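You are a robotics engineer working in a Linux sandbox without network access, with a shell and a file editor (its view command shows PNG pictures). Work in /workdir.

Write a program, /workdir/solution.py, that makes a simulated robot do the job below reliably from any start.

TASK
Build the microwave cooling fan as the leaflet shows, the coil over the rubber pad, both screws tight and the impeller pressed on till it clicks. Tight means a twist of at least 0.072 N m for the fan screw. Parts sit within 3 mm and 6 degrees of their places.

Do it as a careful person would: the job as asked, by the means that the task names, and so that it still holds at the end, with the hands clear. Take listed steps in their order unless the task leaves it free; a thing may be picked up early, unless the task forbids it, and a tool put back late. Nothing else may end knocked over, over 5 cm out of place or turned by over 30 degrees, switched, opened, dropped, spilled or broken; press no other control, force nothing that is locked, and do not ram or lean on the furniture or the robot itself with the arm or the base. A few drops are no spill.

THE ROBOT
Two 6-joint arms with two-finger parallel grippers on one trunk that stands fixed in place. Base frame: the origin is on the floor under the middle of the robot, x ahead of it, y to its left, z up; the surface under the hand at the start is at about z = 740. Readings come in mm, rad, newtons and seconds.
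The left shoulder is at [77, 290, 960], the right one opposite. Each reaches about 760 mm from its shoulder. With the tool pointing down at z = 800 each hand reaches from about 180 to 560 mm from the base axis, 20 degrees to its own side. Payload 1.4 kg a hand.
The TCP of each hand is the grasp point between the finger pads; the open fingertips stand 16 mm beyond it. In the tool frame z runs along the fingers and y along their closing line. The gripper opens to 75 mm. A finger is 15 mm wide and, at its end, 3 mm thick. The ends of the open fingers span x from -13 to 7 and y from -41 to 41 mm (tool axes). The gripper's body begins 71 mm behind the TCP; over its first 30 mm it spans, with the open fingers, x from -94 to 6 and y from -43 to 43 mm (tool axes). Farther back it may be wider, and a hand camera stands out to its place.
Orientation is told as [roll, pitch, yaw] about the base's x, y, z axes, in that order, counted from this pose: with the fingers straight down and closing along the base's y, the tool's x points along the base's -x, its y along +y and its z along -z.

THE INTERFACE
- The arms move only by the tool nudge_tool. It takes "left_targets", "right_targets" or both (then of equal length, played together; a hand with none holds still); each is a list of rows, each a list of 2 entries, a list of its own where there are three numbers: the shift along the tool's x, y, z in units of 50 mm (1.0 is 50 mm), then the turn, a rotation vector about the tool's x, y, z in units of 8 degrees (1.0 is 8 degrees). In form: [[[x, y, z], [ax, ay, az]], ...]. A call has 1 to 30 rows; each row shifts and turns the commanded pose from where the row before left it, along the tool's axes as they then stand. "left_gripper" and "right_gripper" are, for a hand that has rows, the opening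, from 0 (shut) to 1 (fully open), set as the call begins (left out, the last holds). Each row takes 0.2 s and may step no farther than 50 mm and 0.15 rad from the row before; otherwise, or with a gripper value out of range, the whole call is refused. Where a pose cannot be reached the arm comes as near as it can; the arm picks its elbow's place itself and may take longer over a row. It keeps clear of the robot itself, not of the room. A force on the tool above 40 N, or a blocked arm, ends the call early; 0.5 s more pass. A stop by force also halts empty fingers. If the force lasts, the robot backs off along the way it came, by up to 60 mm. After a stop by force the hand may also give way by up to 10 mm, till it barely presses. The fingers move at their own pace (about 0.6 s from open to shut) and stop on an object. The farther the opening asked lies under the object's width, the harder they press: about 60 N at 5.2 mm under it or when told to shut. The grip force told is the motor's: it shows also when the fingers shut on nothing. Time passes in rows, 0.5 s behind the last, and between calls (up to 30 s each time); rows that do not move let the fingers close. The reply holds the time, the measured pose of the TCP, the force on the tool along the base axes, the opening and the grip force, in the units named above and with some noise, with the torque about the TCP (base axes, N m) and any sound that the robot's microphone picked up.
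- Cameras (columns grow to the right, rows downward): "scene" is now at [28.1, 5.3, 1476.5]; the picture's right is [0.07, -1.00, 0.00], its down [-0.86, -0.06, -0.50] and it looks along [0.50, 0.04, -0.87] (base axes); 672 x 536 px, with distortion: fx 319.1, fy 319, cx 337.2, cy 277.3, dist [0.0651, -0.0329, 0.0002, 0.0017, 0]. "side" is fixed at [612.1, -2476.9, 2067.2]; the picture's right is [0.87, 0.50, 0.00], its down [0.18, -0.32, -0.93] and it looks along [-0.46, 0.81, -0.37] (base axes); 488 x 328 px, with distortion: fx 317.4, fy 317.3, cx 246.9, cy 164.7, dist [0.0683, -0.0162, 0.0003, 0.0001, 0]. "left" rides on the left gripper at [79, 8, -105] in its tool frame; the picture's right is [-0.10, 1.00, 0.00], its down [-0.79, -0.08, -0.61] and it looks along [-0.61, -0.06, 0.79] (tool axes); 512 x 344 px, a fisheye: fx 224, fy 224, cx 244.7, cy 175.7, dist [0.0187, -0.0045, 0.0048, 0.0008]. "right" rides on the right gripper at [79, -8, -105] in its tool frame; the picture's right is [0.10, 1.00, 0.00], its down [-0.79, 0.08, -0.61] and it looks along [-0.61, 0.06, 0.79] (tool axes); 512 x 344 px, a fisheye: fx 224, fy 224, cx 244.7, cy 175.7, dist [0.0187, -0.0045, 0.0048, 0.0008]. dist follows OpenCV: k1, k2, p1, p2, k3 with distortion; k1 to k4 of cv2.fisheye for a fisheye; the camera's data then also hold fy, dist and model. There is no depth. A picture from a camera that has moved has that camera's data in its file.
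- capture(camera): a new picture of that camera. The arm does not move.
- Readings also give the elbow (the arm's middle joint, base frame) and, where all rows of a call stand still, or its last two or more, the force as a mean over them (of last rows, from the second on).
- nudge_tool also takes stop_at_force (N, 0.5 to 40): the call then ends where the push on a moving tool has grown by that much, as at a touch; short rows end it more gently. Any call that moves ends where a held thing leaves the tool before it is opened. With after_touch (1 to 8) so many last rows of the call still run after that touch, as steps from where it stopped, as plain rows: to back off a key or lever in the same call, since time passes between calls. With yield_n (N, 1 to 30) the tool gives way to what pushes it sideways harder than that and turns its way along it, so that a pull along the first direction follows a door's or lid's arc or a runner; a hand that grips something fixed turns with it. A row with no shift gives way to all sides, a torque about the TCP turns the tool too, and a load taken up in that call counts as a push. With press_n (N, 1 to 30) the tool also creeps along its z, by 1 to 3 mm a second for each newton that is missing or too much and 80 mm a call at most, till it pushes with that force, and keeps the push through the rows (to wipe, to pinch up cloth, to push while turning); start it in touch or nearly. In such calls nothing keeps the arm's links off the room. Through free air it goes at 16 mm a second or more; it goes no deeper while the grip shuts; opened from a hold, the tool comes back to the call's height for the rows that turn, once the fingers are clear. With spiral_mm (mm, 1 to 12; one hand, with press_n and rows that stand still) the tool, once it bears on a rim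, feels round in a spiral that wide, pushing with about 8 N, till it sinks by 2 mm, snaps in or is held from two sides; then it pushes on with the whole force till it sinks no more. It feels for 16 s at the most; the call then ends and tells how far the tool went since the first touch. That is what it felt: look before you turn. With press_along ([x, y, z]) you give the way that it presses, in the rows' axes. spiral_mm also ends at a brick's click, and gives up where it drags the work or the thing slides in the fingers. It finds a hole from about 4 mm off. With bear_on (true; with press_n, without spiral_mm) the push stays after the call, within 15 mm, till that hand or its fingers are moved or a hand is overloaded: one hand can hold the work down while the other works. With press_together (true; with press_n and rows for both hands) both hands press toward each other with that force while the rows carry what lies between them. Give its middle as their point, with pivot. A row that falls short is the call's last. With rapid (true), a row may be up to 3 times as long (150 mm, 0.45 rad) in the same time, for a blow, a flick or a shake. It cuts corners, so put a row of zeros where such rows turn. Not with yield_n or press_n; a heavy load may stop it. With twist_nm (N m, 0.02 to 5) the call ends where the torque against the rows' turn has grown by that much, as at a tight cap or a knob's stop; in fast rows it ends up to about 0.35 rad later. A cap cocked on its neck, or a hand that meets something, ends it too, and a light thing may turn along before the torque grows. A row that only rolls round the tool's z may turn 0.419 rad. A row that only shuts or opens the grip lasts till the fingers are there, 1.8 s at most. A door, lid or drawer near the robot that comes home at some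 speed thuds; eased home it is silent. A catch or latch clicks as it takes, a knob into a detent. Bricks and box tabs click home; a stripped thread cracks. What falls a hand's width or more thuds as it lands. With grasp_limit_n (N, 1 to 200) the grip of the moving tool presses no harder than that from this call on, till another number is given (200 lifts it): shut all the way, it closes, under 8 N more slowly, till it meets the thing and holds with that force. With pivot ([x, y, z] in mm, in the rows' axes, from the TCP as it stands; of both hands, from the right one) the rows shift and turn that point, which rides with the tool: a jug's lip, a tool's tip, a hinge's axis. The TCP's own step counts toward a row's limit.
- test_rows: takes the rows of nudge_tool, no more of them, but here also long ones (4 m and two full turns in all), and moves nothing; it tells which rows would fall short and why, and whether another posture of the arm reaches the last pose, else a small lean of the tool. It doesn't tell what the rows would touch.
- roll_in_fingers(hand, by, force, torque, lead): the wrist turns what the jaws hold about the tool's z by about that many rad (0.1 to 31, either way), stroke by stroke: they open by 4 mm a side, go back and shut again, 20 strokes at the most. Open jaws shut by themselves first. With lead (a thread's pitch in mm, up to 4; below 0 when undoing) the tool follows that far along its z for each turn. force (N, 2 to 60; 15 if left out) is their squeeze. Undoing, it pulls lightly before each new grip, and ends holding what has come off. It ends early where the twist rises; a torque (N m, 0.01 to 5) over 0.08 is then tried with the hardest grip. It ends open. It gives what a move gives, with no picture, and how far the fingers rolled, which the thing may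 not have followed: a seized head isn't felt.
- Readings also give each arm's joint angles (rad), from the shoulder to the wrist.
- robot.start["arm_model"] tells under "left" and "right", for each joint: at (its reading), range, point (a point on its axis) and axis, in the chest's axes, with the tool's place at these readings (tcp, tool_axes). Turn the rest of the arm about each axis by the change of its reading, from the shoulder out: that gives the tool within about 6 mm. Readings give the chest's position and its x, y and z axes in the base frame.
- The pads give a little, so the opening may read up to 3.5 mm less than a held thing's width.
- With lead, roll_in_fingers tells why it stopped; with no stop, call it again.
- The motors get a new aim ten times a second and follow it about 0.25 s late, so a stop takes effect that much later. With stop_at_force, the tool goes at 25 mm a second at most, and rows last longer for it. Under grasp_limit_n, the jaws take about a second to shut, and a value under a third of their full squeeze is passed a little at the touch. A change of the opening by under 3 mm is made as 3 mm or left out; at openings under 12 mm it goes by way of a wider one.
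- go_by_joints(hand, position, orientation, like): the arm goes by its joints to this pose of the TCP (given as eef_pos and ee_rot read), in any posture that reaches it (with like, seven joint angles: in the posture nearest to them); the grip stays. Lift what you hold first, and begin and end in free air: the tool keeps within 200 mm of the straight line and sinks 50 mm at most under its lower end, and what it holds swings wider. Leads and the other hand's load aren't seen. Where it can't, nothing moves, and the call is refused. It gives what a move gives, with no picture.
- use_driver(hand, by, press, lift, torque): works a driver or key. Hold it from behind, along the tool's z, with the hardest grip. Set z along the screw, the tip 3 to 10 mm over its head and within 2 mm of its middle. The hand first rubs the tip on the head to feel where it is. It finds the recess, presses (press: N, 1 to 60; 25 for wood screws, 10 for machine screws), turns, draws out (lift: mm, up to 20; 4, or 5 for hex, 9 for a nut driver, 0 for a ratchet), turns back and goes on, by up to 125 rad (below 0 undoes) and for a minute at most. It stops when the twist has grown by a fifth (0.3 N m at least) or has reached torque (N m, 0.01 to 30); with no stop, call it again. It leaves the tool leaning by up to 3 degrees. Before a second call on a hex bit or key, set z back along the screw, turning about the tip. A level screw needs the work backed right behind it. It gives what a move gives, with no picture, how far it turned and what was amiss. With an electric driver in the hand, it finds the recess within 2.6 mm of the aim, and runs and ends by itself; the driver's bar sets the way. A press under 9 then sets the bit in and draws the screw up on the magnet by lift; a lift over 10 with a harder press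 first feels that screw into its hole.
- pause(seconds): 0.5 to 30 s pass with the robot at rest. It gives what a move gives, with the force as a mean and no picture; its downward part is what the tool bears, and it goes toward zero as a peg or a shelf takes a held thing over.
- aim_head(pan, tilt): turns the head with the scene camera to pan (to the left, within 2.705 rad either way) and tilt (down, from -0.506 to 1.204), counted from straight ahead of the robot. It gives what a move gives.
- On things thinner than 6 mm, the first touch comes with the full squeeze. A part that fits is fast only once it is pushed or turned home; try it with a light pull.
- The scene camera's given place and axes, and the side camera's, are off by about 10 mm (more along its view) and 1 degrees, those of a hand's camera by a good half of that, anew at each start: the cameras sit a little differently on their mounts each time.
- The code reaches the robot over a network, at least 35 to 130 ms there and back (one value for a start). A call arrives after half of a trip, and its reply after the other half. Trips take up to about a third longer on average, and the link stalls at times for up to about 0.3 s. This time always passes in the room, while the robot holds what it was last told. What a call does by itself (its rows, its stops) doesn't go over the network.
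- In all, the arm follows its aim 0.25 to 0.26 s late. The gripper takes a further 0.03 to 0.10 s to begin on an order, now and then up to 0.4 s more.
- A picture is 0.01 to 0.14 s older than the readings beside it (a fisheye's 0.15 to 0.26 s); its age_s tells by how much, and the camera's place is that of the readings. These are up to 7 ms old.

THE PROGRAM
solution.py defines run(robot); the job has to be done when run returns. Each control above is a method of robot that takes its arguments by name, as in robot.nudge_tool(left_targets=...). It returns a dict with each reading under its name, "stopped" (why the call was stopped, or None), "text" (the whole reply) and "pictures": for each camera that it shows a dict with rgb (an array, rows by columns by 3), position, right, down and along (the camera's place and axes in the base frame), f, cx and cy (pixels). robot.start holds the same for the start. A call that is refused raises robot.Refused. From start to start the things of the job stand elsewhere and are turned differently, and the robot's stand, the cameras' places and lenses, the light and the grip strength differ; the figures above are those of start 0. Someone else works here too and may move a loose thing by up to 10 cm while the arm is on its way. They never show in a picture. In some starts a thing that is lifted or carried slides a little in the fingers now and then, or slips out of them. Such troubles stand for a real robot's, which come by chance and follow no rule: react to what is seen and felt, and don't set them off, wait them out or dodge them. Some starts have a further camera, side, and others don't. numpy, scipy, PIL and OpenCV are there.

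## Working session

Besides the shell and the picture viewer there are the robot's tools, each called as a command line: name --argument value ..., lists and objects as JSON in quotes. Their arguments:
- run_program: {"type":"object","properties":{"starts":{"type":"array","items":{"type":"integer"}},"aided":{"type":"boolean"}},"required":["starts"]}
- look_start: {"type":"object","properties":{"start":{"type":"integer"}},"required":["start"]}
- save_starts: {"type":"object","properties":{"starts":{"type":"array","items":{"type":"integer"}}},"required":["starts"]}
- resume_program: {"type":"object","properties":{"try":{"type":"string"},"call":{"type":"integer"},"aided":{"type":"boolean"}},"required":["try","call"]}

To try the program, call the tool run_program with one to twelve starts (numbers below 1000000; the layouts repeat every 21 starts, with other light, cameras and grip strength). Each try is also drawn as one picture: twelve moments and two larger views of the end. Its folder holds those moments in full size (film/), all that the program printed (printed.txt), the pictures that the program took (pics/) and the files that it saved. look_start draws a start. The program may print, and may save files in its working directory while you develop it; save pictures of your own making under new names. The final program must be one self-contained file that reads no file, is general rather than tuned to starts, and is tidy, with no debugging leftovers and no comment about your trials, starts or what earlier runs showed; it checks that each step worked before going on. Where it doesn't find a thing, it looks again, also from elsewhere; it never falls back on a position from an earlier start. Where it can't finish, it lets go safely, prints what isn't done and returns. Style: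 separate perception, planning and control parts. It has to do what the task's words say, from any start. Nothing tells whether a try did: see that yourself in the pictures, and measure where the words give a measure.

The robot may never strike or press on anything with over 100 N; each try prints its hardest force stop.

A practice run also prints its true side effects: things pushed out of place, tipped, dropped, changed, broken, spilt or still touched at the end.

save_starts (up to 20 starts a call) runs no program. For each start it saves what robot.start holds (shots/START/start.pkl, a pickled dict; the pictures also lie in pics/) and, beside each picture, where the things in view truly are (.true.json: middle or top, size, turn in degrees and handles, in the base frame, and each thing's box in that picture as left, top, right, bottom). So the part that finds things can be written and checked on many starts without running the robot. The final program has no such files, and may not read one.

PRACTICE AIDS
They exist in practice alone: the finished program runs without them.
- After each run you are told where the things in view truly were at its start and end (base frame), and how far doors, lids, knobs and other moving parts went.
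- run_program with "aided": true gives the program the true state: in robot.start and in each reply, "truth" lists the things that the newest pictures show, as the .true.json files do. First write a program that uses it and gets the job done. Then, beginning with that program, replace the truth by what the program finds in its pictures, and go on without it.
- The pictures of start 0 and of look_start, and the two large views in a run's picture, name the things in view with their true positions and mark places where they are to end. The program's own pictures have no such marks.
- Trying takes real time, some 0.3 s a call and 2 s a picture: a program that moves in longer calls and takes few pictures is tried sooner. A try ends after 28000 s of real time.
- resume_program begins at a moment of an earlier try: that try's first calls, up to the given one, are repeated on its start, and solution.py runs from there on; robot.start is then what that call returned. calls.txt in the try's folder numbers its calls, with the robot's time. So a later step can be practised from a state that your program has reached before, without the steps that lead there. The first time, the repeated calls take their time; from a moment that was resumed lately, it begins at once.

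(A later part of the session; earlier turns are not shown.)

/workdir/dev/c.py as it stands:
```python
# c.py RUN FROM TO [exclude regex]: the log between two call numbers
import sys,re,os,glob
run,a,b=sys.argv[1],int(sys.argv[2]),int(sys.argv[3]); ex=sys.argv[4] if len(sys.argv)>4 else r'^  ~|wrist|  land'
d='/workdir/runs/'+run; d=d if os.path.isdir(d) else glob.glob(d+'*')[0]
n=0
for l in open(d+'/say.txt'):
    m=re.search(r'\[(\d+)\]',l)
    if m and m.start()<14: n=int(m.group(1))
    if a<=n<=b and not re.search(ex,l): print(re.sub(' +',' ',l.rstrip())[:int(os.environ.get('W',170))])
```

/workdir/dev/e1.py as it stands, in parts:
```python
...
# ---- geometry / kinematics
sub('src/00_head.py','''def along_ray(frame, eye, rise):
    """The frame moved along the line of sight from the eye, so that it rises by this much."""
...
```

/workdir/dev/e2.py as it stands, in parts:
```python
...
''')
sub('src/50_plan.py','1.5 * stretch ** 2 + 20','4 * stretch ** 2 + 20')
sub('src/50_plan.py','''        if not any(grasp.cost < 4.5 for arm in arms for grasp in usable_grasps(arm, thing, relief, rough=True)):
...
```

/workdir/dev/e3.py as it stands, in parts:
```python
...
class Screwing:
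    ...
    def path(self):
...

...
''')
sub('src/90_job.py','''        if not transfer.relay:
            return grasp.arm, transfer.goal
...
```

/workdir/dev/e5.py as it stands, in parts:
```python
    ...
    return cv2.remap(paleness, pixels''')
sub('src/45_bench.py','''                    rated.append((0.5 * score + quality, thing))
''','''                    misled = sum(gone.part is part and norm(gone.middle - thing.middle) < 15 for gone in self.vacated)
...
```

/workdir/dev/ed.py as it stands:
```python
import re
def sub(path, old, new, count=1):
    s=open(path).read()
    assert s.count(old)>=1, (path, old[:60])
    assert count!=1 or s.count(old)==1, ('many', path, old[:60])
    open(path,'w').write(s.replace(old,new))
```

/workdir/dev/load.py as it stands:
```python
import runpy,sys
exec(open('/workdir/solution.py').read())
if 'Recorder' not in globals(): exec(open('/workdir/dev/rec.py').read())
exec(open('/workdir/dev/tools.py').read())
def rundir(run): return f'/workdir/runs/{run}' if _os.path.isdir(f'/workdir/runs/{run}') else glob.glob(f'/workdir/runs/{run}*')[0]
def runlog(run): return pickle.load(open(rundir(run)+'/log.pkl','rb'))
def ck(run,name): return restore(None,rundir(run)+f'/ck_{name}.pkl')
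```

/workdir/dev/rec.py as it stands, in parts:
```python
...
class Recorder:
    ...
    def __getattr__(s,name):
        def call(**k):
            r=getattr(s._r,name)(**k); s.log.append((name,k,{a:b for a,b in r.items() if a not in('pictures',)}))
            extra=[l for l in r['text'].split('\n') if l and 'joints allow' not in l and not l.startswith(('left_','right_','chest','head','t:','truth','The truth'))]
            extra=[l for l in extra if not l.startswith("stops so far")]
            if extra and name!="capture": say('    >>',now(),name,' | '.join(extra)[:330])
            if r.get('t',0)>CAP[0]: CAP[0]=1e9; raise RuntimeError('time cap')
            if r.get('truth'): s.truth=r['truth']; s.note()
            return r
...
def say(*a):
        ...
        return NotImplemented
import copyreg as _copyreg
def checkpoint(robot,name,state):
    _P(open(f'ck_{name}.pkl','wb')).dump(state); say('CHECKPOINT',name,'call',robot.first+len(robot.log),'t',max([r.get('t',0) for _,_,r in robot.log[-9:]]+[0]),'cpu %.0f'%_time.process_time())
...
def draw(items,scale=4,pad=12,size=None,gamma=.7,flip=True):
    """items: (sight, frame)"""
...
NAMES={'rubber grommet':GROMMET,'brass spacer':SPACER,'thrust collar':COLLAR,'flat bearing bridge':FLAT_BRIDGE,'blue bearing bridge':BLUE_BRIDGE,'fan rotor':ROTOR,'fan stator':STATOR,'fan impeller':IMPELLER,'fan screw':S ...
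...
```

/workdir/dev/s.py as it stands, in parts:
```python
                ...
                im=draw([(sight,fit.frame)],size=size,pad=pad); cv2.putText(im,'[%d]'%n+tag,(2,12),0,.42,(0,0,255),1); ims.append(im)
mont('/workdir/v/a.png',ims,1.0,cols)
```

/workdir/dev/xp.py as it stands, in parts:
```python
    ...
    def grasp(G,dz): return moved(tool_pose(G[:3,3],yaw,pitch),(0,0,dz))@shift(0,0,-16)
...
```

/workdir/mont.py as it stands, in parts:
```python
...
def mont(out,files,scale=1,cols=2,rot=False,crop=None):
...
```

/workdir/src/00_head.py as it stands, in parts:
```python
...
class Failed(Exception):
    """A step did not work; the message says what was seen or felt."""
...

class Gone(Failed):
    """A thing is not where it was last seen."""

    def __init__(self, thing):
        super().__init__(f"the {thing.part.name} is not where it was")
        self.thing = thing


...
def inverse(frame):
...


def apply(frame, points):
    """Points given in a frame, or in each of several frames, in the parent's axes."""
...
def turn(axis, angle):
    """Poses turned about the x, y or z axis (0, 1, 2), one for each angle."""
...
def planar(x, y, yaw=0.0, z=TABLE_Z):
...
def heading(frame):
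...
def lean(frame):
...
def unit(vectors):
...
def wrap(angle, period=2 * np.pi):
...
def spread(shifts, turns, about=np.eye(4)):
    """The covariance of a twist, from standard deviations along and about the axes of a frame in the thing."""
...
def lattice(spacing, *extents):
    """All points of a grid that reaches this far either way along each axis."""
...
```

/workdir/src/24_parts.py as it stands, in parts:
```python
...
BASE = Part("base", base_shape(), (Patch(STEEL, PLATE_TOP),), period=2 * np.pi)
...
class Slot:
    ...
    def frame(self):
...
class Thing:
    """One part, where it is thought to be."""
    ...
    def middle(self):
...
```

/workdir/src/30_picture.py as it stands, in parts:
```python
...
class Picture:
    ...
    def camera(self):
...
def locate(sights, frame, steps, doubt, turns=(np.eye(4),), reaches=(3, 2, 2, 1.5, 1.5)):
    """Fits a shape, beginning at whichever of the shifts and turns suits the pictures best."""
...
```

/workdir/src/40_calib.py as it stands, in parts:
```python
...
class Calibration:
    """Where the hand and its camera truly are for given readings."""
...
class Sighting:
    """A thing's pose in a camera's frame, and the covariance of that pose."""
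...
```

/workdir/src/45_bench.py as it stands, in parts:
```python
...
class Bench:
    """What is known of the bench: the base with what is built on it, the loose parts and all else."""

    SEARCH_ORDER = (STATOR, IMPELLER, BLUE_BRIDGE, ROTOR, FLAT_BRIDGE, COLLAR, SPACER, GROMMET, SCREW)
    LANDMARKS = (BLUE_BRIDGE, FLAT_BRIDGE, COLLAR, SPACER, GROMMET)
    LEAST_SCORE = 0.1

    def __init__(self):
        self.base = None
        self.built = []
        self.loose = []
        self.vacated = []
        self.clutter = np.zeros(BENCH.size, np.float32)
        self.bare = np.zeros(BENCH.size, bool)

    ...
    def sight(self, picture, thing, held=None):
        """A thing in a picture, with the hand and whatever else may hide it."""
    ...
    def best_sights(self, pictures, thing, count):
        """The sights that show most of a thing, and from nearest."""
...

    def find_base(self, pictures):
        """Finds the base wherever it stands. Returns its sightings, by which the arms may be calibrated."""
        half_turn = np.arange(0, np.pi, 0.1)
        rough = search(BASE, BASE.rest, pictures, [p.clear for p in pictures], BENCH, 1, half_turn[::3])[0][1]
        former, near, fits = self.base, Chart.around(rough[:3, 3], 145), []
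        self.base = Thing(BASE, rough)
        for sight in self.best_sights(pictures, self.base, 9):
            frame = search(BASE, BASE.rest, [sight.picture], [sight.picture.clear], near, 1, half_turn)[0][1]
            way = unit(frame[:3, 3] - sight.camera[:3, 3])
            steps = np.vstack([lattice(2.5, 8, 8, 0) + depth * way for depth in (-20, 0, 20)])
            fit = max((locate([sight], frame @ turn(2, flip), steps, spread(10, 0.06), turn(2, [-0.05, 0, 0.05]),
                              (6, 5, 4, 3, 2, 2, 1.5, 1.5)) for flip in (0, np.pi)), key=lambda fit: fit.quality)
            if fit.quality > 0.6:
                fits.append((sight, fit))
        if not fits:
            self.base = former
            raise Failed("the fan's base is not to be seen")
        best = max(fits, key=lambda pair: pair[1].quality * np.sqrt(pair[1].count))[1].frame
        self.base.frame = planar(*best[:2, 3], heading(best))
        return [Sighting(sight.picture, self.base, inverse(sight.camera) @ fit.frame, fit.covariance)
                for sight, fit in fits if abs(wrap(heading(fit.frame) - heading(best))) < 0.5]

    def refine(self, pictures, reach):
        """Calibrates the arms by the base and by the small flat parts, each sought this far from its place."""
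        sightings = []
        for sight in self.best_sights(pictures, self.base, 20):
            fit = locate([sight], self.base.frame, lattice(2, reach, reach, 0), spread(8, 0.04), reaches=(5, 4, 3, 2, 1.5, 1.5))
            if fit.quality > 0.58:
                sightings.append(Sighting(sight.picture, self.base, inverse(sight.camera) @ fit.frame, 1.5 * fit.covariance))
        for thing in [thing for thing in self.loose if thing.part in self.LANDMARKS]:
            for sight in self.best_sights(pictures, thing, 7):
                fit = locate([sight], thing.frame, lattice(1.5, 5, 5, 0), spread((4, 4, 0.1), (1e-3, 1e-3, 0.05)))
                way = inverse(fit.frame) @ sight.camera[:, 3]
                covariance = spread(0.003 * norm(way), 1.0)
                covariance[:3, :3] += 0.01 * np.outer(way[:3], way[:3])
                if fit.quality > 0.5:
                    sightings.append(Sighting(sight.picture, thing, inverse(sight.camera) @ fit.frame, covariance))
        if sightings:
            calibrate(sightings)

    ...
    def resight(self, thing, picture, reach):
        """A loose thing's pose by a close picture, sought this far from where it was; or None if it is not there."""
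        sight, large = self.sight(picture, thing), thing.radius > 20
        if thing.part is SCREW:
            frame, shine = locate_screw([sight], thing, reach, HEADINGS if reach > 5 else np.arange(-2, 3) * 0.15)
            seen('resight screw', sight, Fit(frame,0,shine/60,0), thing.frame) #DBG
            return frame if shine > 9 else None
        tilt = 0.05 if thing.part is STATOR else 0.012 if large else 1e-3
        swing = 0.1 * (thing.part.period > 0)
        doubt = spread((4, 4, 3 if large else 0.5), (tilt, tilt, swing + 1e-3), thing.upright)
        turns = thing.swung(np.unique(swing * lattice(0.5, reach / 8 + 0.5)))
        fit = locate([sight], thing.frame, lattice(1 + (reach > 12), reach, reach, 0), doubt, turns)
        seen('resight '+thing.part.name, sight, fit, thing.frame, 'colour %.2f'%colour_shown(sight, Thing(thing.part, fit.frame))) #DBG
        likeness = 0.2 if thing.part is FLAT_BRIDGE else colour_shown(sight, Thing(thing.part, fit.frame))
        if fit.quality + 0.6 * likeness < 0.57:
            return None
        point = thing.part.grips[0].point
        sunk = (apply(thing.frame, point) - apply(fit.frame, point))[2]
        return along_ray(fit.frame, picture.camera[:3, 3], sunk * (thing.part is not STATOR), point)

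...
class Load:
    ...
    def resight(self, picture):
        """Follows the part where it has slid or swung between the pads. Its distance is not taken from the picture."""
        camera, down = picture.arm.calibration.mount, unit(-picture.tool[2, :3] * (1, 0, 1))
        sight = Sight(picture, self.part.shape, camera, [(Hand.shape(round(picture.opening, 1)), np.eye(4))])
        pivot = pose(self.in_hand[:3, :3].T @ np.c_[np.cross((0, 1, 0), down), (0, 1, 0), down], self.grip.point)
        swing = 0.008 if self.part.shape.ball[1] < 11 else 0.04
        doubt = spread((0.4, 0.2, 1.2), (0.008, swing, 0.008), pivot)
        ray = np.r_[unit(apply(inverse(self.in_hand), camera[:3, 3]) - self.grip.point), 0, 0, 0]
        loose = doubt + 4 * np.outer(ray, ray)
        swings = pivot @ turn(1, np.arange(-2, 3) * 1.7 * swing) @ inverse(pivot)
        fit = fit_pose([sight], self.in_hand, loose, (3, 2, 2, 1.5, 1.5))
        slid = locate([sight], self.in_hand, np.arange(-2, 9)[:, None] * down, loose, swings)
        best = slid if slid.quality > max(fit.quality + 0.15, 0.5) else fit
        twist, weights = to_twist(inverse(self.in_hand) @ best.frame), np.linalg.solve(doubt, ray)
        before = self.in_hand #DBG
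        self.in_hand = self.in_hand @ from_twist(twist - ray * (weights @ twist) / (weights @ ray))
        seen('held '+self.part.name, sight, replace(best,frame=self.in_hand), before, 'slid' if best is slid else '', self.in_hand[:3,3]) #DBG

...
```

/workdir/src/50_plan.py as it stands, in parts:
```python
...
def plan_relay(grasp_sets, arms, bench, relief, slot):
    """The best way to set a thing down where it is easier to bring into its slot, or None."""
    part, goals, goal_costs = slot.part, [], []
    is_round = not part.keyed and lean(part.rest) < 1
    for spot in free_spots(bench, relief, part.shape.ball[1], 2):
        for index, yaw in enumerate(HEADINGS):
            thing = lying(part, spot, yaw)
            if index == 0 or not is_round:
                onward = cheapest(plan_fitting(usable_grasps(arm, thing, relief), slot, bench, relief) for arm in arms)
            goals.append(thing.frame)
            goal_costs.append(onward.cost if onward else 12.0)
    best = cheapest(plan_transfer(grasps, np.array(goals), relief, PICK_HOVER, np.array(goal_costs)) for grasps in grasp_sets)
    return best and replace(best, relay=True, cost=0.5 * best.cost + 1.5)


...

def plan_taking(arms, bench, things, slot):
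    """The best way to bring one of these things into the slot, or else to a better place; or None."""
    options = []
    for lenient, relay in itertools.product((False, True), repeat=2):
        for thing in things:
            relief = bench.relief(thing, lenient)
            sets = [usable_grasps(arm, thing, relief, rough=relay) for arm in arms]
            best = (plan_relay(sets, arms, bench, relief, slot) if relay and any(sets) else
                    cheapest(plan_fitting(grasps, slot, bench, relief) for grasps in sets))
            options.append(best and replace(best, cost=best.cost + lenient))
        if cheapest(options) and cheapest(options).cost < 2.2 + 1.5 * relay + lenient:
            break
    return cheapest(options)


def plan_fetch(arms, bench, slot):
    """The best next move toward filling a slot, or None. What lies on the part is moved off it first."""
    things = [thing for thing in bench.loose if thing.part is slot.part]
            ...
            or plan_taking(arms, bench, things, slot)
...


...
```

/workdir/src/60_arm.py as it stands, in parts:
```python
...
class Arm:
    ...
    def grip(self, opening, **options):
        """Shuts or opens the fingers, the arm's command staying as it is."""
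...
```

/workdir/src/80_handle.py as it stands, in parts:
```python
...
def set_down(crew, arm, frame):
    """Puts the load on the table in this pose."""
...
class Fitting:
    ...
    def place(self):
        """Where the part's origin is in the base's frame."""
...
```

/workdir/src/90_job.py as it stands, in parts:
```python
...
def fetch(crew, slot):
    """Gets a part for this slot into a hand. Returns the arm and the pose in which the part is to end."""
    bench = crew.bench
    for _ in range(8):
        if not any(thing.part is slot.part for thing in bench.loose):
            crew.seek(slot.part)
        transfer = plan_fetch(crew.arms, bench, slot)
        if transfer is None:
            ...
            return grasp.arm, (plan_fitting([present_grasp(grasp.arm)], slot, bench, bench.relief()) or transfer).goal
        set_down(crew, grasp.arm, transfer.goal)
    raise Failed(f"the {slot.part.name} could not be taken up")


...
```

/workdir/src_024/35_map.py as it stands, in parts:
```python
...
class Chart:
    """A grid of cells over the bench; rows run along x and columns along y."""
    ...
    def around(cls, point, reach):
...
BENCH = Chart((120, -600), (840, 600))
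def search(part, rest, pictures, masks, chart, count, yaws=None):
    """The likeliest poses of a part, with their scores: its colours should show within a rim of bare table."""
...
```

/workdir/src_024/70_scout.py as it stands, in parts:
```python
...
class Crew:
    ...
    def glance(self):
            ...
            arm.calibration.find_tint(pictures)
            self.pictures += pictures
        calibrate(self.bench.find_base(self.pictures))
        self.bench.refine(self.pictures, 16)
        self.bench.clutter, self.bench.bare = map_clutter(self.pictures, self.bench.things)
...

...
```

```bash
cd /workdir; python - <<'E'
import sys; sys.path.insert(0,'dev')
from ed import sub
sub('src/00_head.py','import copy\n','import contextlib\nimport copy\n')
sub('src/00_head.py','''class Gone(Failed):''','''class Stopped(Failed):
    """An arm has been stopped on its way."""


class Gone(Failed):''')
E
./build.sh dev/rec.py; cat src/40_calib.py; cat > dev/u1.py <<'E'
exec(open('/workdir/dev/load.py').read())
run=sys.argv[1]
crew=ck(run,'0'); st,log=runlog(run)
T={}
for n,k,r in [(0,0,st)]+log[:69]:
    for t in r.get('truth') or []: T[(t['name'],round(t['centre'][0]/9),round(t['centre'][1]/9))]=t
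B=[t for t in T.values() if t['name']=='fan base'][0]
print('base',crew.bench.base.frame[:3,3],np.degrees(heading(crew.bench.base.frame)),B['centre'],B['yaw'])
for t in T.values():
    if t['name'] in NAMES and t['name']!='fan base':
        c=[x for x in crew.bench.loose if x.part is NAMES[t['name']]]
        e=min([x.middle[:2]-t['centre'][:2] for x in c],key=norm,default=None)
        print(t['name'],t['centre'],e)
for a in crew.arms: print(a.side, {k:(np.round(v*1e3) if np.ndim(v)==1 else '') for k,v in vars(a.calibration).items() if isinstance(v,np.ndarray)})
E
python dev/u1.py 025_start245
```

```text
# ======================================================================
# Perception: calibration
# ======================================================================

class Calibration:
    """Where the hand and its camera truly are for given readings."""

    OFFSET, FLEX, HAND, ROOT = slice(0, 6), slice(6, 12), slice(12, 18), slice(18, 24)
    USUAL = np.r_[np.zeros(6), 0, 0.0006, 0.001, 0.010, 0.015, 0, np.zeros(12)]
    SPREAD = np.r_[0.03, 0.02, 0.02, 0.04, 0.03, 0.06, 1e-6, 4e-4, 4e-4, 0.004, 0.004, 1e-6,
                   0.8, 0.6, 0.6, 0.004, 0.007, 0.004, 1.0, 1.0, 3.0, 0.004, 0.007, 1e-6]
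    JOINT_NOISE = 0.0013

    def __init__(self, kinematics, mount):
        self.kinematics, self.mount = kinematics, mount
        self.values = self.USUAL.copy()
        self.table_tint = None

    def _trunk(self, values):
        return shift(*self.kinematics.root) @ from_twist(values[self.ROOT]) @ shift(*-self.kinematics.root)

    def tool(self, q, values=None, torques=None):
        v = self.values if values is None else values
        torques = self.kinematics.gravity_torques(q) if torques is None else torques
        flange = self.kinematics.forward(q + v[self.OFFSET] + v[self.FLEX] * torques)
        return self._trunk(v) @ flange @ from_twist(v[self.HAND])

    def joints(self, tools):
        """The readings that bring the hand to these poses, and their margins from the limits."""
        v = self.values
        q = self.kinematics.solve(inverse(self._trunk(v)) @ tools @ inverse(from_twist(v[self.HAND])))
        read = q - v[self.OFFSET] - v[self.FLEX] * self.kinematics.gravity_torques(q)
        return read, np.where(self.kinematics.bend(q) > 1e-6, self.kinematics.margin(read), -1.0)

    def lower(self, by):
        """Notes that the hand is this much lower than was thought."""
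        self.values = self.values - by * np.eye(len(self.values))[self.ROOT][2]

    def find_mount(self, pictures):
        """Places the camera on the hand by the outlines of the fingers."""
        sights = [Sight(p, Hand.shape(round(p.opening, 1)), self.mount) for p in pictures]
        steps = lattice(1.5, 16, 13, 20)
        best = steps[sum(scan(s, np.eye(4), steps) for s in sights).argmax()]
        fit = fit_pose(sights, shift(*best), spread(6, 0.006), expected=np.eye(4))
        if fit.quality < 0.5:
            raise Failed("the hand's camera does not show the fingers clearly")
        self.mount = inverse(fit.frame) @ self.mount

    def find_tint(self, pictures):
        """Takes the commonest tint on the bench for the table's, as this camera shows it."""
        tints = np.vstack([p.logarithms[2::4, 2::4, 1:][p.on_bench] for p in pictures])
        counts, *edges = np.histogram2d(*tints.T, bins=np.arange(-0.7, 0.7, 0.01))
        peak = np.unravel_index(cv2.GaussianBlur(counts, (0, 0), 1.2).argmax(), counts.shape)
        self.table_tint = edges[0][list(peak)] + 0.005


@dataclass
class Sighting:
    """A thing's pose in a camera's frame, and the covariance of that pose."""

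    picture: Picture
    thing: Thing
    seen: np.ndarray
    covariance: np.ndarray


def calibrate(sightings):
    """Fits the arms' errors, and the places of the sighted things on the table, to the sightings."""
    things = list(dict.fromkeys(s.thing for s in sightings))
    calibrations = list(dict.fromkeys(s.picture.arm.calibration for s in sightings))
    frames, count = np.array([thing.frame for thing in things]), 3 * len(things)

    def misfit_of(calibration):
        group = [s for s in sightings if s.picture.arm.calibration is calibration]
        index = [things.index(s.thing) for s in group]
        joints = np.array([s.picture.joints for s in group])
        torques = calibration.kinematics.gravity_torques(joints)
        seen = calibration.mount @ np.array([s.seen for s in group])
        jacobians = calibration.kinematics.jacobian(joints, frames[index, :3, 3]) * Calibration.JOINT_NOISE
        local = np.array([np.kron(np.eye(2), frame[:3, :3].T) for frame in frames[index]]) @ jacobians
        noise = np.array([s.covariance for s in group]) + local @ local.swapaxes(1, 2) + spread(0.3, 0.003)
        whiten = np.linalg.inv(np.linalg.cholesky(noise))

        def misfit(scaled, places):
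            tools = calibration.tool(joints, Calibration.USUAL + scaled * Calibration.SPREAD, torques)
            error = inverse(places[index]) @ tools @ seen
            return (whiten @ np.c_[error[:, :3, 3], rotation_vector(error[:, :3, :3])][..., None]).ravel()
        return misfit

    def places_of(x):
        steps = x[:count].reshape(-1, 3)
        places = turn(2, steps[:, 2] / 100) @ frames
        places[:, :3, 3] = frames[:, :3, 3] + steps * (1, 1, 0)
        return places

    def residuals(x):
        places = places_of(x)
        errors = np.concatenate([f(scaled, places) for f, scaled in zip(misfits, np.split(x[count:], len(misfits)))])
        return np.r_[errors / (1 + (errors / 2.5) ** 2) ** 0.3, x[:count] / 100, x[count:]]

    misfits = [misfit_of(calibration) for calibration in calibrations]
    start = np.r_[np.zeros(count), np.concatenate([(c.values - c.USUAL) / c.SPREAD for c in calibrations])]
    solution = least_squares(residuals, start, method="lm", max_nfev=10 * len(start), ftol=1e-3).x
    for calibration, scaled in zip(calibrations, np.split(solution[count:], len(calibrations))):
        calibration.values = Calibration.USUAL + scaled * Calibration.SPREAD
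    for thing, place in zip(things, places_of(solution)):
        thing.frame = place
base [547.49 -97.35 740.  ] 11.75271807041313 [547.0, -111.0, 776.0] 10.0
rubber grommet [323.0, 77.0, 745.0] None
brass spacer [306.0, 217.0, 745.0] [ 352.79 -212.83]
brass spacer [353.0, -228.0, 745.0] [4.59 9.07]
rubber grommet [434.0, 179.0, 745.0] None
brass spacer [305.0, -2.0, 745.0] [  52.59 -216.93]
flat bearing bridge [362.0, -125.0, 744.0] [1.96 8.46]
fan rotor [345.0, 166.0, 781.0] None
fan stator [424.0, 77.0, 755.0] None
blue bearing bridge [418.0, -265.0, 746.0] [ 5.56 10.28]
thrust collar [425.0, -81.0, 745.0] [-0.38 10.43]
fan impeller [548.0, -315.0, 753.0] [ 9.01 15.25]
fan screw [339.0, -275.0, 744.0] [3.68 7.59]
brass spacer [642.0, 46.0, 745.0] [ 16.79 -41.83]
fan screw [660.0, -308.0, 744.0] [ -70.2  -176.25]
left {'mount': '', 'values': array([ -44.,   -7.,  -17.,  -45.,   15., -165.,    0.,    1.,    1.,   10.,   15.,   -0.,   62., -130.,  -16.,   -1.,   -1.,   -0.,  -27., -362.,  438.,    0.,   -1.,
         -0.]), 'table_tint': array([ 155., -305.])}
right {'mount': '', 'values': array([   29.,    -5.,   -18.,   -15.,    -1.,   -32.,     0.,     1.,     1.,     8.,    16.,     0., -1417.,    61.,  -134.,    -1.,    -4.,    -0.,    26.,   361.,
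       -1015.,    -2.,    -3.,    -0.]), 'table_tint': array([ 145., -275.])}
```

```bash
cd /workdir; cat > dev/u2.py <<'E'
exec(open('/workdir/dev/load.py').read())
run=sys.argv[1]
crew=ck(run,'0')
P=crew.pictures; print(len(P),[p.arm.side[0] for p in P])
for a in crew.arms: a.calibration.values=Calibration.USUAL.copy()
b=Bench()
_cal=calibrate
def calibrate(S):
    print('  sightings',[(s.picture.arm.side[0],P.index(s.picture),s.thing.part.name[:2]) for s in S]); _cal(S)
    print('  base',b.base.frame[:2,3],'%.1f'%np.degrees(heading(b.base.frame)),[ (a.calibration.values[:6]*1e3).round() for a in crew.arms])
S=b.find_base(P[:14])
for s in S:
    F=s.picture.camera@s.seen; print(s.picture.arm.side,P.index(s.picture),F[:3,3],'%.1f'%np.degrees(heading(F)),'lean %.3f'%lean(F))
calibrate(S); b.refine(P[:14],16); b.refine(P,8)
ims=[]
for i,p in enumerate(P):
    if p.arm.side=='left':
        im=draw([(b.sight(p,b.base),b.base.frame)],size=260,pad=25); cv2.putText(im,str(i),(2,12),0,.45,(0,0,255),1); ims.append(im)
mont('/workdir/v/a.png',ims,1.0,5)
E
rm -f v/a.png; python dev/u2.py 025_start245
```

```text
28 ['l', 'l', 'l', 'l', 'l', 'l', 'l', 'r', 'r', 'r', 'r', 'r', 'r', 'r', 'l', 'l', 'l', 'l', 'l', 'l', 'l', 'r', 'r', 'r', 'r', 'r', 'r', 'r']
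right 11 [ 532.59 -132.44  733.45] 8.2 lean 0.048
right 10 [ 531.55 -123.95  724.89] 8.5 lean 0.044
right 8 [ 534.39 -118.61  722.12] 7.6 lean 0.046
right 7 [ 543.18 -106.81  730.24] 8.1 lean 0.061
right 13 [ 546.62 -113.65  738.88] 8.2 lean 0.045
left 2 [479.88 -93.76 719.55] 3.5 lean 0.072
  sightings [('r', 11, 'ba'), ('r', 10, 'ba'), ('r', 8, 'ba'), ('r', 7, 'ba'), ('r', 13, 'ba'), ('l', 2, 'ba')]
  base [ 544.12 -102.3 ] 11.2 [array([ -65.,   -7.,  -12.,  -51.,   14., -184.]), array([ 25.,  -5.,  -6., -23.,   3., -30.])]
  sightings [('r', 11, 'ba'), ('r', 10, 'ba'), ('r', 8, 'ba'), ('r', 7, 'ba'), ('l', 2, 'ba')]
  base [ 544.28 -100.62] 11.3 [array([ -55.,  -10.,  -14.,  -43.,   15., -173.]), array([ 25.,  -3.,  -7., -25.,   0., -31.])]
  sightings [('r', 23, 'ba'), ('r', 21, 'ba'), ('r', 24, 'ba'), ('r', 22, 'ba'), ('r', 11, 'ba'), ('r', 10, 'ba'), ('r', 8, 'ba'), ('r', 7, 'ba'), ('l', 2, 'ba')]
  base [546.37 -98.71] 11.6 [array([ -51.,   -9.,  -14.,  -45.,   15., -174.]), array([ 29.,  -9., -16., -13.,   0., -29.])]
```

View /workdir/v/a.png

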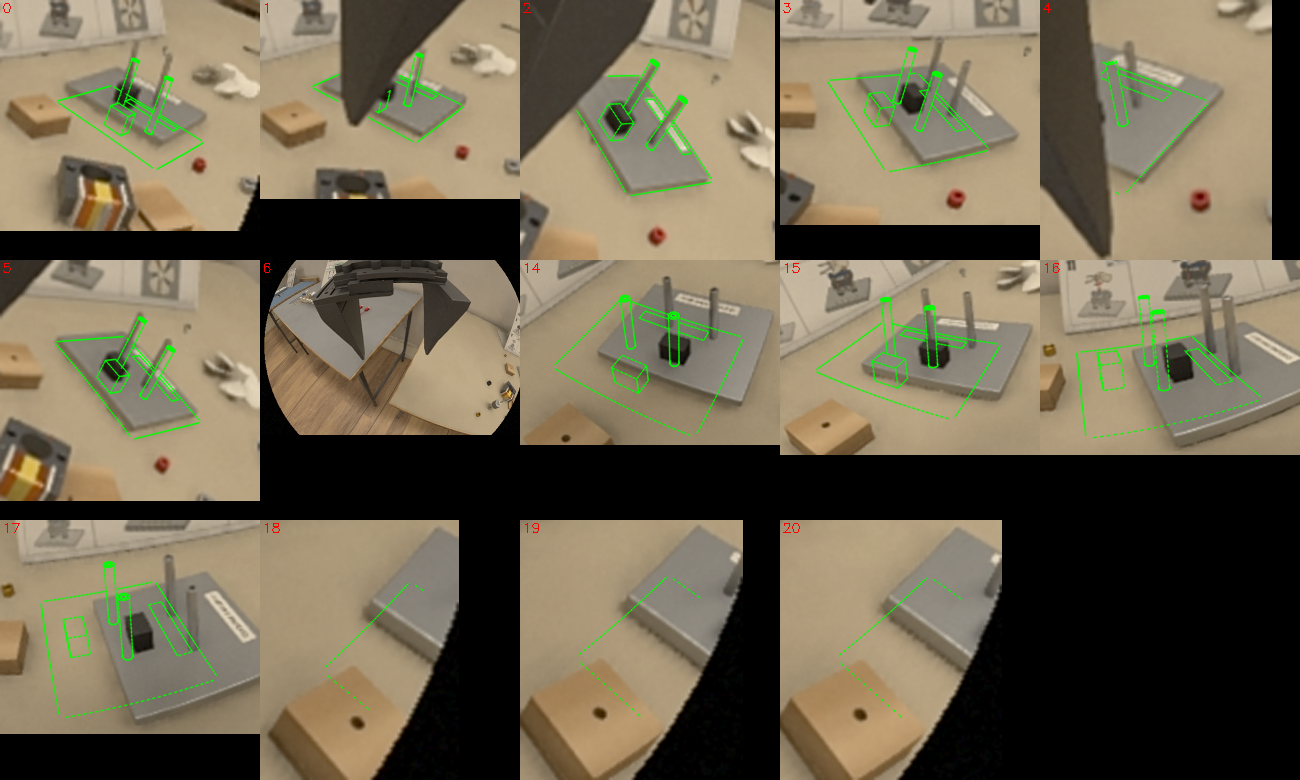

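```bash
cd /workdir; python - <<'E'
import sys; sys.path.insert(0,'dev')
from ed import sub
f='src/45_bench.py'
s=open(f).read()
a=s.index('    def find_base'); b=s.index('        for thing in [thing for thing in self.loose if thing.part in self.LANDMARKS]')
s=s[:a]+'''    def scout_base(self, sight):
        """Fits the base to one picture, however far off the arm's calibration may be."""
        near = Chart.around(self.base.middle, 145)
        frame = search(BASE, BASE.rest, [sight.picture], [sight.picture.clear], near, 1, np.arange(0, np.pi, 0.1))[0][1]
        way = unit(frame[:3, 3] - sight.camera[:3, 3])
        steps = np.vstack([lattice(2.5, 8, 8, 0) + depth * way for depth in (-20, 0, 20)])
        return max((locate([sight], frame @ turn(2, flip), steps, spread(10, 0.06), turn(2, [-0.05, 0, 0.05]),
                           (6, 5, 4, 3, 2, 2, 1.5, 1.5)) for flip in (0, np.pi)), key=lambda fit: fit.quality)

    def base_sightings(self, fits):
        """Those fits of the base, each with its sight, that are good and agree with its heading."""
        return [Sighting(sight.picture, self.base, inverse(sight.camera) @ fit.frame, 1.5 * fit.covariance) for sight, fit in fits
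                if fit.quality > self.GOOD_FIT and abs(wrap(heading(fit.frame) - heading(self.base.frame))) < 0.5]

    def find_base(self, pictures):
        """Finds the base wherever it stands. Returns its sightings, by which the arms may be calibrated."""
        rough = search(BASE, BASE.rest, pictures, [p.clear for p in pictures], BENCH, 1, np.arange(0, np.pi, 0.3))[0][1]
        former, self.base = self.base, Thing(BASE, rough)
        fits = [(sight, self.scout_base(sight)) for sight in self.best_sights(pictures, self.base, 14)]
        best = max((fit for _, fit in fits if fit.quality > self.GOOD_FIT), key=lambda fit: fit.quality * np.sqrt(fit.count), default=None)
        if best is None:
            self.base = former
            raise Failed("the fan's base is not to be seen")
        self.base.frame = planar(*best.frame[:2, 3], heading(best.frame))
        return self.base_sightings(fits)

    def refine(self, pictures, reach):
        """Calibrates the arms by the base and by the small flat parts, each sought this far from its place."""
        fits = []
        for sight in self.best_sights(pictures, self.base, 24):
            fit = locate([sight], self.base.frame, lattice(2, reach, reach, 0), spread(8, 0.04), reaches=(5, 4, 3, 2, 1.5, 1.5))
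            fits.append((sight, fit if fit.quality > self.GOOD_FIT or self.loose else self.scout_base(sight)))
        sightings = self.base_sightings(fits)
'''+s[b:]
open(f,'w').write(s)
sub(f,'    LEAST_SCORE = 0.1\n','    LEAST_SCORE, GOOD_FIT = 0.1, 0.58\n')
sub(f,'''        if fit.quality + 0.6 * likeness < 0.57:''','''        if fit.quality < 0.28 or fit.quality + 0.6 * likeness < 0.57:''')
sub(f,'''        slid = locate([sight], self.in_hand, np.arange(-2, 9)[:, None] * down, loose, swings)
''','''        overhang = (-(self.points - apply(self.in_hand, self.grip.point)) @ down).max()
        slid = locate([sight], self.in_hand, np.arange(-2, overhang + 6)[:, None] * down, loose, swings)
''')
f='src/70_scout.py'
sub(f,'''            self.pictures += pictures
            for _ in range(3):''','''            self.pictures += pictures
            self.bench.refine(self.pictures, 8)
            for _ in range(3):''')
E
./build.sh dev/rec.py; time python dev/u2.py 025_start245; grep -h "resight [^s]\|resight s[pt]" runs/025_*/say.txt | awk '{for(i=1;i<=NF;i++) if($i~/^q0/) {q=substr($i,2); if(q<0.34) print}}' | sed 's/  */ /g' | grep -v "resight grommet q0.[12]" | cut -c1-100 | head -30
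```

```text
28 ['l', 'l', 'l', 'l', 'l', 'l', 'l', 'r', 'r', 'r', 'r', 'r', 'r', 'r', 'l', 'l', 'l', 'l', 'l', 'l', 'l', 'r', 'r', 'r', 'r', 'r', 'r', 'r']
right 11 [ 532.59 -132.44  733.45] 8.2 lean 0.048
right 10 [ 531.55 -123.95  724.89] 8.5 lean 0.044
right 8 [ 534.39 -118.61  722.12] 7.6 lean 0.046
right 7 [ 543.18 -106.81  730.24] 8.1 lean 0.061
right 13 [ 546.62 -113.65  738.88] 8.2 lean 0.045
left 2 [479.88 -93.76 719.55] 3.5 lean 0.072
  sightings [('r', 11, 'ba'), ('r', 10, 'ba'), ('r', 8, 'ba'), ('r', 7, 'ba'), ('r', 13, 'ba'), ('l', 2, 'ba')]
  base [ 543.58 -100.95] 11.3 [array([ -56.,   -7.,  -12.,  -49.,   15., -171.]), array([ 28.,  -5.,  -6., -22.,   3., -30.])]
  sightings [('r', 11, 'ba'), ('r', 10, 'ba'), ('l', 3, 'ba'), ('r', 8, 'ba'), ('r', 7, 'ba'), ('l', 2, 'ba')]
  base [ 550.69 -117.62] 9.4 [array([  1.,  -8.,  -8., -57.,  39., -70.]), array([ -9.,  -3.,  -7., -25.,   1., -32.])]
  sightings [('l', 16, 'ba'), ('r', 23, 'ba'), ('r', 21, 'ba'), ('l', 17, 'ba'), ('l', 14, 'ba'), ('r', 24, 'ba'), ('r', 22, 'ba'), ('l', 15, 'ba'), ('r', 11, 'ba'), ('r', 10, 'ba'), ('l', 3, 'ba'), ('r', 8, 'ba'), ('r', 7, 'ba'), ('l', 2, 'ba')]
  base [ 554.82 -122.19] 9.1 [array([ -1.,   4., -21., -54.,  42., -67.]), array([-17., -10., -16., -12.,   0., -31.])]
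 ~ [159] resight flat bridge q0.19 n141 d [ 4.8 -2.8 0.3] [ 0 0 115] colour 0.00
 ~ [159] resight flat bridge q0.15 n81 d [24.1 24. 0.1] [ 0 0 323] colour 0.00
 ~ [455] resight blue bridge q0.28 n156 d [ 9.4 -1.1 -0.3] [ 0 0 -184] colour 0.21
 ~ [557] resight impeller q0.16 n218 d [-4.7 6.1 -0.4] [ -1 1 -96] colour 0.33
 ~ [557] resight impeller q0.21 n224 d [ -5.8 -19.2 1.4] [ 2 1 48] colour 0.22
 ~ [256] resight stator q0.26 n324 d [-3.9 -6.3 -0.7] [ -3 29 138] colour 0.41
 ~ [349] resight spacer q0.33 n75 d [1.8 0.4 0.2] [0 0 0] colour 0.49
 ~ [355] resight spacer q0.31 n75 d [4.3 0.2 0.1] [0 0 0] colour 0.25
 ~ [357] resight spacer q0.30 n75 d [3.1 1.2 0.2] [0 0 0] colour 0.40
 ~ [133] resight flat bridge q0.32 n168 d [ 1.7 -1. -1.2] [ 1 2 -190] colour 0.07
 ~ [533] resight impeller q0.17 n206 d [ 5.6 -1.6 -0.1] [ -2 -1 -190] colour 0.65
 ~ [533] resight impeller q0.17 n209 d [ -5.8 -22.6 -0.3] [ 0 -3 352] colour 0.76
 ~ [535] resight impeller q0.16 n216 d [-4.7 -8.9 -1.6] [ -2 0 -55] colour 0.82
 ~ [542] resight impeller q0.18 n213 d [-3.8 4.7 1.3] [ 2 0 -52] colour 0.78
 ~ [550] resight impeller q0.17 n202 d [ 1.6 -0.7 0.4] [ -1 3 -121] colour 0.84
 ~ [556] resight impeller q0.17 n206 d [2. 3.9 0.2] [ 1 -3 110] colour 0.84
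 ~ [583] resight impeller q0.26 n220 d [-0.9 -3.2 1.2] [-1 -3 7] colour 0.73
 ~ [303] resight rotor q0.26 n216 d [-1.6 -4.7 -0.3] [-2 0 0] colour 0.60
 ~ [307] resight rotor q0.21 n218 d [ 2.6 4.5 -0.9] [4 2 0] colour 0.55
 ~ [315] resight rotor q0.24 n217 d [ 1.6 3.7 -2.2] [1 3 0] colour 0.55
 ~ [323] resight rotor q0.23 n217 d [ 2.4 4.7 -0.2] [ 2 -1 0] colour 0.54
 ~ [332] resight rotor q0.18 n215 d [-9.4 -4.2 0.8] [-1 0 0] colour 0.58
 ~ [332] resight rotor q0.31 n214 d [-22.7 -7.4 0.2] [4 0 0] colour 0.65
 ~ [334] resight rotor q0.24 n215 d [-7.5 -0.3 -0.9] [9 4 0] colour 0.52
 ~ [334] resight rotor q0.22 n217 d [-7.5 0.1 -0.4] [4 0 0] colour 0.51
 ~ [344] resight rotor q0.24 n216 d [-7.8 8.4 0.2] [0 1 0] colour 0.53
 ~ [344] resight rotor q0.22 n215 d [-8.3 9.8 -0.4] [0 2 0] colour 0.52
 ~ [355] resight rotor q0.30 n217 d [-0.4 -8.5 -0.6] [2 4 0] colour 0.64
 ~ [357] resight rotor q0.26 n216 d [ 0.3 -3. 0.2] [-5 0 0] colour 0.55
 ~ [364] resight rotor q0.31 n214 d [-3.7 10.5 1.4] [ 5 -2 0] colour 0.63
real	0m6.038s
user	0m4.805s
sys	0m0.173s
```

```bash
cd /workdir; python - <<'E'
import glob,re,collections,numpy as np
D=collections.defaultdict(list)
for f in glob.glob('runs/025_*/say.txt'):
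    for l in open(f):
        m=re.search(r'\] (resight|held) ([a-z ]+) q([\d.]+)',l)
        if m: D[m.group(1),m.group(2)].append(float(m.group(3)))
for k,v in sorted(D.items()): print(k,len(v),np.round(np.percentile(v,[0,5,15,30,50,90]),2))
E
grep "PLAN stator" runs/025_start249/say.txt | cut -c1-150 | head -8; cat dev/g1.py
```

```text
('held', 'blue bridge') 46 [0.33 0.46 0.52 0.56 0.57 0.7 ]
('held', 'collar') 25 [0.38 0.41 0.47 0.54 0.58 0.65]
('held', 'flat bridge') 44 [0.33 0.37 0.47 0.56 0.61 0.69]
('held', 'grommet') 109 [0.14 0.26 0.33 0.41 0.5  0.6 ]
('held', 'impeller') 35 [0.1  0.14 0.16 0.39 0.44 0.61]
('held', 'rotor') 58 [0.18 0.22 0.27 0.37 0.49 0.59]
('held', 'screw') 83 [0.18 0.27 0.32 0.34 0.41 0.72]
('held', 'spacer') 159 [0.22 0.33 0.41 0.46 0.52 0.63]
('held', 'stator') 63 [0.36 0.46 0.55 0.6  0.62 0.67]
('resight', 'blue bridge') 34 [0.28 0.54 0.65 0.68 0.72 0.78]
('resight', 'collar') 28 [0.45 0.51 0.65 0.68 0.72 0.83]
('resight', 'flat bridge') 46 [0.15 0.36 0.55 0.6  0.64 0.81]
('resight', 'grommet') 87 [0.08 0.2  0.46 0.59 0.69 0.8 ]
('resight', 'impeller') 32 [0.16 0.16 0.17 0.17 0.48 0.72]
('resight', 'rotor') 34 [0.18 0.22 0.24 0.28 0.52 0.62]
('resight', 'screw') 106 [0.   0.3  0.45 0.56 0.62 0.76]
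('resight', 'spacer') 143 [0.18 0.41 0.49 0.52 0.58 0.69]
('resight', 'stator') 86 [0.26 0.52 0.56 0.6  0.64 0.68]
[231] PLAN stator left relay stator cost 3.5 [432.28 243.21 753.34] tilt 0.03 0.03 J6 0.2 -1.6 bend 1.31 1.45 grip 59
[244] PLAN stator left relay stator cost 3.5 [435.22 128.82 754.61] tilt 0.00 0.00 J6 1.3 1.1 bend 1.38 1.34 grip 59
[258] PLAN stator left relay stator cost 3.5 [442.97 155.66 754.61] tilt 0.00 0.00 J6 1.1 1.1 bend 1.35 1.34 grip 59
[271] PLAN stator left relay stator cost 3.5 [443.29 155.21 754.61] tilt 0.00 0.00 J6 1.1 1.1 bend 1.35 1.34 grip 59
[284] PLAN stator left relay stator cost 3.5 [443.25 157.73 754.61] tilt 0.00 0.00 J6 1.1 1.1 bend 1.36 1.34 grip 59
[297] PLAN stator left relay stator cost 3.5 [443.31 156.4  754.61] tilt 0.00 0.00 J6 1.1 1.1 bend 1.35 1.34 grip 59
[310] PLAN stator left relay stator cost 3.5 [442.63 155.43 754.61] tilt 0.00 0.00 J6 1.1 1.1 bend 1.35 1.34 grip 59
[323] PLAN stator left relay stator cost 3.5 [442.38 155.61 754.61] tilt 0.00 0.00 J6 1.1 1.1 bend 1.36 1.34 grip 59
exec(open('/workdir/dev/load.py').read())
def tilt(T): return np.arccos(-T[2,2])*np.sign(T[2,0]+1e-9)
def get(k):
    if '_' in k: c=ck(k,'0'); arms,b,P=c.arms,c.bench,c.pictures
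    else:
        arms,b,T=ck(f'016_start{k}','bench'); A,P,_=ck(f'016_start{k}','survey')
        for p in P: p.arm=arms[p.arm.side]; p._values=None
        arms=list(arms.values())
    for a in arms: a.mishaps=[]
    b.loose=[t for t in b.loose if t.part is not SCREW]; b.find(SCREW,P); b.clutter,b.bare=map_clutter(P,b.things)
    return arms,b,P
if __name__=='__main__':
  for k in sys.argv[1:]:
    arms,b,P=get(k); t0=time.process_time(); print('LAYOUT',k,b.base.frame[:2,3],'%.2f'%heading(b.base.frame))
    for _ in range(4):
        tr=plan_gathering(arms,b)
        if not tr: break
        print('  DRAG',tr.grasp.thing.part.name,tr.grasp.arm.side,tr.grasp.thing.middle,tr.cost); tr.grasp.thing.frame=tr.goal
    for slot in LEAFLET:
        for _ in range(3):
            tr=plan_fetch(arms,b,slot)
            if not tr: print('  %-12s NONE'%slot.part.name,[t.middle for t in b.loose if t.part is slot.part]); break
            g=tr.grasp; tool=tr.goal@inverse(g.in_hand); q=g.arm.calibration.joints(tool)[0]
            if tr.relay or tr.cost>2.2: print('  %-12s %s %s cost %.1f (pick %.1f open %d askew %.2f bend %.2f) tilt pick %.2f place %.2f J6 %.1f grip %d'%(slot.part.name,g.arm.side[0],'RELAY' if tr.relay else '',tr.cost,g.cost,g.opening,g.askew,g.arm.kinematics.bend(g.arm.calibration.joints(g.tool)[0]),tilt(g.tool),tilt(tool),q[5],g.grip.width if g.grip else -1),g.thing.middle[:2].round(),tr.goal[:2,3].round())
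            b.remove(g.thing)
            if not tr.relay: break
            b.loose.append(Thing(g.thing.part,tr.goal))
        b.built.append(Thing(slot.part,slot.frame))
    print('  cpu %.1f'%(time.process_time()-t0))
```

```bash
cd /workdir; python - <<'E'
import sys; sys.path.insert(0,'dev')
from ed import sub
sub('src/45_bench.py','''        if fit.quality < 0.28 or fit.quality + 0.6 * likeness < 0.57:''','''        if fit.quality < max(0.36 if large else 0.28, 0.57 - 0.6 * likeness):''')
f='src/50_plan.py'
sub(f,'''            goal_costs.append(onward.cost if onward else 12.0)''','''            goal_costs.append(2 * onward.cost if onward else 24.0)''')
sub(f,'''cost=0.5 * best.cost + 1.5)''','''cost=0.5 * best.cost + 1.0)''')
sub(f,'''def plan_taking(arms, bench, things, slot):
    """The best way to bring one of these things into the slot, or else to a better place; or None."""''','''def plan_taking(arms, bench, things, slot, detours):
    """The best way to bring one of these things into the slot, or to a better place unless it has had its detours; or None."""''')
sub(f,'''cost=best.cost + lenient))''','''cost=best.cost + lenient + 1.5 * detours * relay))''')
sub(f,'def plan_fetch(arms, bench, slot):','def plan_fetch(arms, bench, slot, detours):')
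sub(f,'plan_taking(arms, bench, things, slot)\n','plan_taking(arms, bench, things, slot, detours)\n')
f='src/90_job.py'
sub(f,'''    bench = crew.bench
    for _ in range(8):''','''    bench, detours = crew.bench, 0
    for _ in range(8):''')
sub(f,'plan_fetch(crew.arms, bench, slot)','plan_fetch(crew.arms, bench, slot, detours)')
sub(f,'''        set_down(crew, grasp.arm, transfer.goal)
''','''        set_down(crew, grasp.arm, transfer.goal)
        detours += grasp.thing.part is slot.part
''')
sub('dev/g1.py','plan_fetch(arms,b,slot)','plan_fetch(arms,b,slot,_)')
E
grep -n "PLAN\|TROUBLE\|>>" runs/025_start233/say.txt | cut -c1-190 | tail -22
```

```text
617:[458] TROUBLE no blue bridge lies within reach
619:    >> [459] nudge_tool stops so far: 2, the hardest at 40 N
620:    >> [460] nudge_tool stops so far: 2, the hardest at 40 N
621:    >> [461] nudge_tool stops so far: 2, the hardest at 40 N
622:[461] TROUBLE no blue bridge lies within reach
624:    >> [462] nudge_tool stops so far: 2, the hardest at 40 N
625:    >> [463] nudge_tool stops so far: 2, the hardest at 40 N
626:    >> [464] nudge_tool stops so far: 2, the hardest at 40 N
627:[464] TROUBLE no blue bridge lies within reach
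629:    >> [465] nudge_tool stops so far: 2, the hardest at 40 N
630:    >> [466] nudge_tool stops so far: 2, the hardest at 40 N
631:    >> [467] nudge_tool stops so far: 2, the hardest at 40 N
632:[467] TROUBLE no blue bridge lies within reach
634:    >> [468] nudge_tool stops so far: 2, the hardest at 40 N
635:    >> [469] nudge_tool stops so far: 2, the hardest at 40 N
636:    >> [470] nudge_tool stops so far: 3, the hardest at 40 N | stopped in row 9 (right hand): the force on the tool passed its limit at 40 N (the readings are from after the stop); the c
637:[470] TROUBLE the right arm was stopped: stopped in row 9 (right hand): the force on the tool passed its limit at 40 N (the readings are from after the stop); the commanded pose is now t
639:    >> [471] nudge_tool stops so far: 3, the hardest at 40 N
640:    >> [472] nudge_tool stops so far: 3, the hardest at 40 N
641:    >> [473] nudge_tool stops so far: 3, the hardest at 40 N
642:    >> [474] go_by_joints stops so far: 3, the hardest at 40 N
643:    >> [475] nudge_tool stops so far: 3, the hardest at 40 N
```

```bash
cd /workdir; sed -i 's/extra=\[l for l in extra if not l.startswith("stops so far")\]/extra=[l for l in extra if "stops so far" not in l]/' dev/rec.py; W=210 python dev/c.py 025_start233 405 472 'wrist|>>.*hardest at 40 N$|truth' | head -50; grep "PLAN drag" runs/025_start233/say.txt
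```

```text
 ~ [405] resight spacer q0.54 n74 d [ 2.3 -0. -0. ] [0 0 0] colour 0.87
 [409] contact above 3.1
 ~ [409] resight spacer q0.49 n75 d [ 1.1 0.2 -0.1] [0 0 0] colour 0.85
 [409] in hand error [ 4.57 0.13 -1.9 ]
 land [411] [ 0.77 0.56 -0.13] bend 0.82
 ~ [412] resight spacer q0.46 n74 d [-1.2 0.1 -0. ] [0 0 0] colour 0.86
 [417] contact above -0.1
 ~ [417] resight spacer q0.49 n75 d [ 1.6 -0.7 -0.1] [0 0 0] colour 0.84
 [417] in hand error [ 1. -0.62 0.55]
 [418] closed 12.4 55.9 N [ 4.66 0. 19.28]
 [419] lifted 12.4 56.0 N
 ~ [421] held spacer q0.56 n45 d [-0.4 -0. -0.6] [0 1 0] [ 4.29 -0.02 18.68]
[425] PLAN spacer right cost 0.9 [394.65 -93.42 745.12] tilt 0.30 0.30 J6 -1.0 -1.2 bend 1.60 0.81 grip 14
 ~ [428] resight spacer q0.77 n75 d [ 0.3 4.6 -0.1] [0 0 0] colour 0.83
 land [429] [-1.84 -3.82 -0.05] bend 1.60
 land [431] [-0.09 0.88 -1. ] bend 1.58
 ~ [432] resight spacer q0.60 n75 d [0.1 1.1 0. ] [0 0 0] colour 0.82
 [434] contact above -1.0
 ~ [434] resight spacer q0.61 n75 d [ 0.1 -0.2 0. ] [0 0 0] colour 0.83
 [434] in hand error [-0.21 -0.26 0.25]
 [435] closed 12.0 55.6 N [ 1.78 0. 18.64]
 [436] lifted 12.0 56.3 N
 ~ [438] held spacer q0.51 n43 d [-0.1 0. -0.2] [0 0 0] [ 1.69 0.01 18.42]
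 ~ [438] base q0.76 n176 d [0.9 1.3 0.2] [2 6 7]
 [438] look: off entry [-1.96 2.53 44.22] turn [ 4. 7. -5.] open 12.0
 land [439] [-1.74 0.24 -2.09] bend 0.74
 ~ [440] held spacer q0.55 n43 d [0.1 0. 0.1] [1 0 0] [ 1.76 0.05 18.55]
 ~ [440] base q0.79 n145 d [-0.7 -1.2 -0.1] [-7 8 -1]
 [440] look: off entry [0.96 0.84 2.89] turn [ 2. -10. 2.] open 12.0
 [444] trim miss 0.72 probe 0.0 dip depth 1.1 [-1.51 1.53]
 [445] rub depth 13.0 [ 0.81 -1.77]
 ~ [446] held spacer q0.38 n43 d [ 0.1 -0. 0.3] [0 0 0] [ 1.86 0.05 18.8 ]
 ~ [446] base q0.71 n168 d [ 1.8 0.9 -0.2] [-3 4 -2]
 [446] look: off entry [ -0.33 -0.45 -13.25] turn [ 5. 12. 6.] open 12.0
 [447] seat [-0.03 0.76 -0.18] [-2.0, -1.5, 3.3]
 ~ [448] held spacer q0.46 n43 d [-0. 0. -0.1] [ 0 -1 0] [ 1.84 0.08 18.73]
 ~ [448] base q0.71 n167 d [-0.9 -0.3 -1. ] [-3 4 2]
 [448] look: off entry [ 0.54 -0.09 -13.38] turn [-3. 2. 1.] open 12.0
 ~ [452] base q0.79 n167 d [-0.1 0.1 0.4] [-2 5 0]
 ~ [452] built spacer q0.62 n30 d [0.1 0.1 0. ] [0 0 0] colour 0.52
CHECKPOINT 9 call 452 t 772.4 cpu 36
[452] PLAN blue bridge right relay blue bridge cost 4.6 [626.65 -98.15 746.78] tilt 0.60 0.60 J6 1.9 1.5 bend 0.33 1.29 grip 18
 ~ [455] resight blue bridge q0.28 n156 d [ 9.4 -1.1 -0.3] [ 0 0 -184] colour 0.21
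 ~ [455] resight blue bridge q0.70 n140 d [15.7 0.2 -1.3] [ 0 3 90] colour 0.37
[455] TROUBLE no blue bridge lies within reach
[458] TROUBLE no blue bridge lies within reach
[461] TROUBLE no blue bridge lies within reach
[464] TROUBLE no blue bridge lies within reach
[467] TROUBLE no blue bridge lies within reach
 >> [470] nudge_tool stops so far: 3, the hardest at 40 N | stopped in row 9 (right hand): the force on the tool passed its limit at 40 N (the readings are from after the stop); the commanded pose is now the me
```

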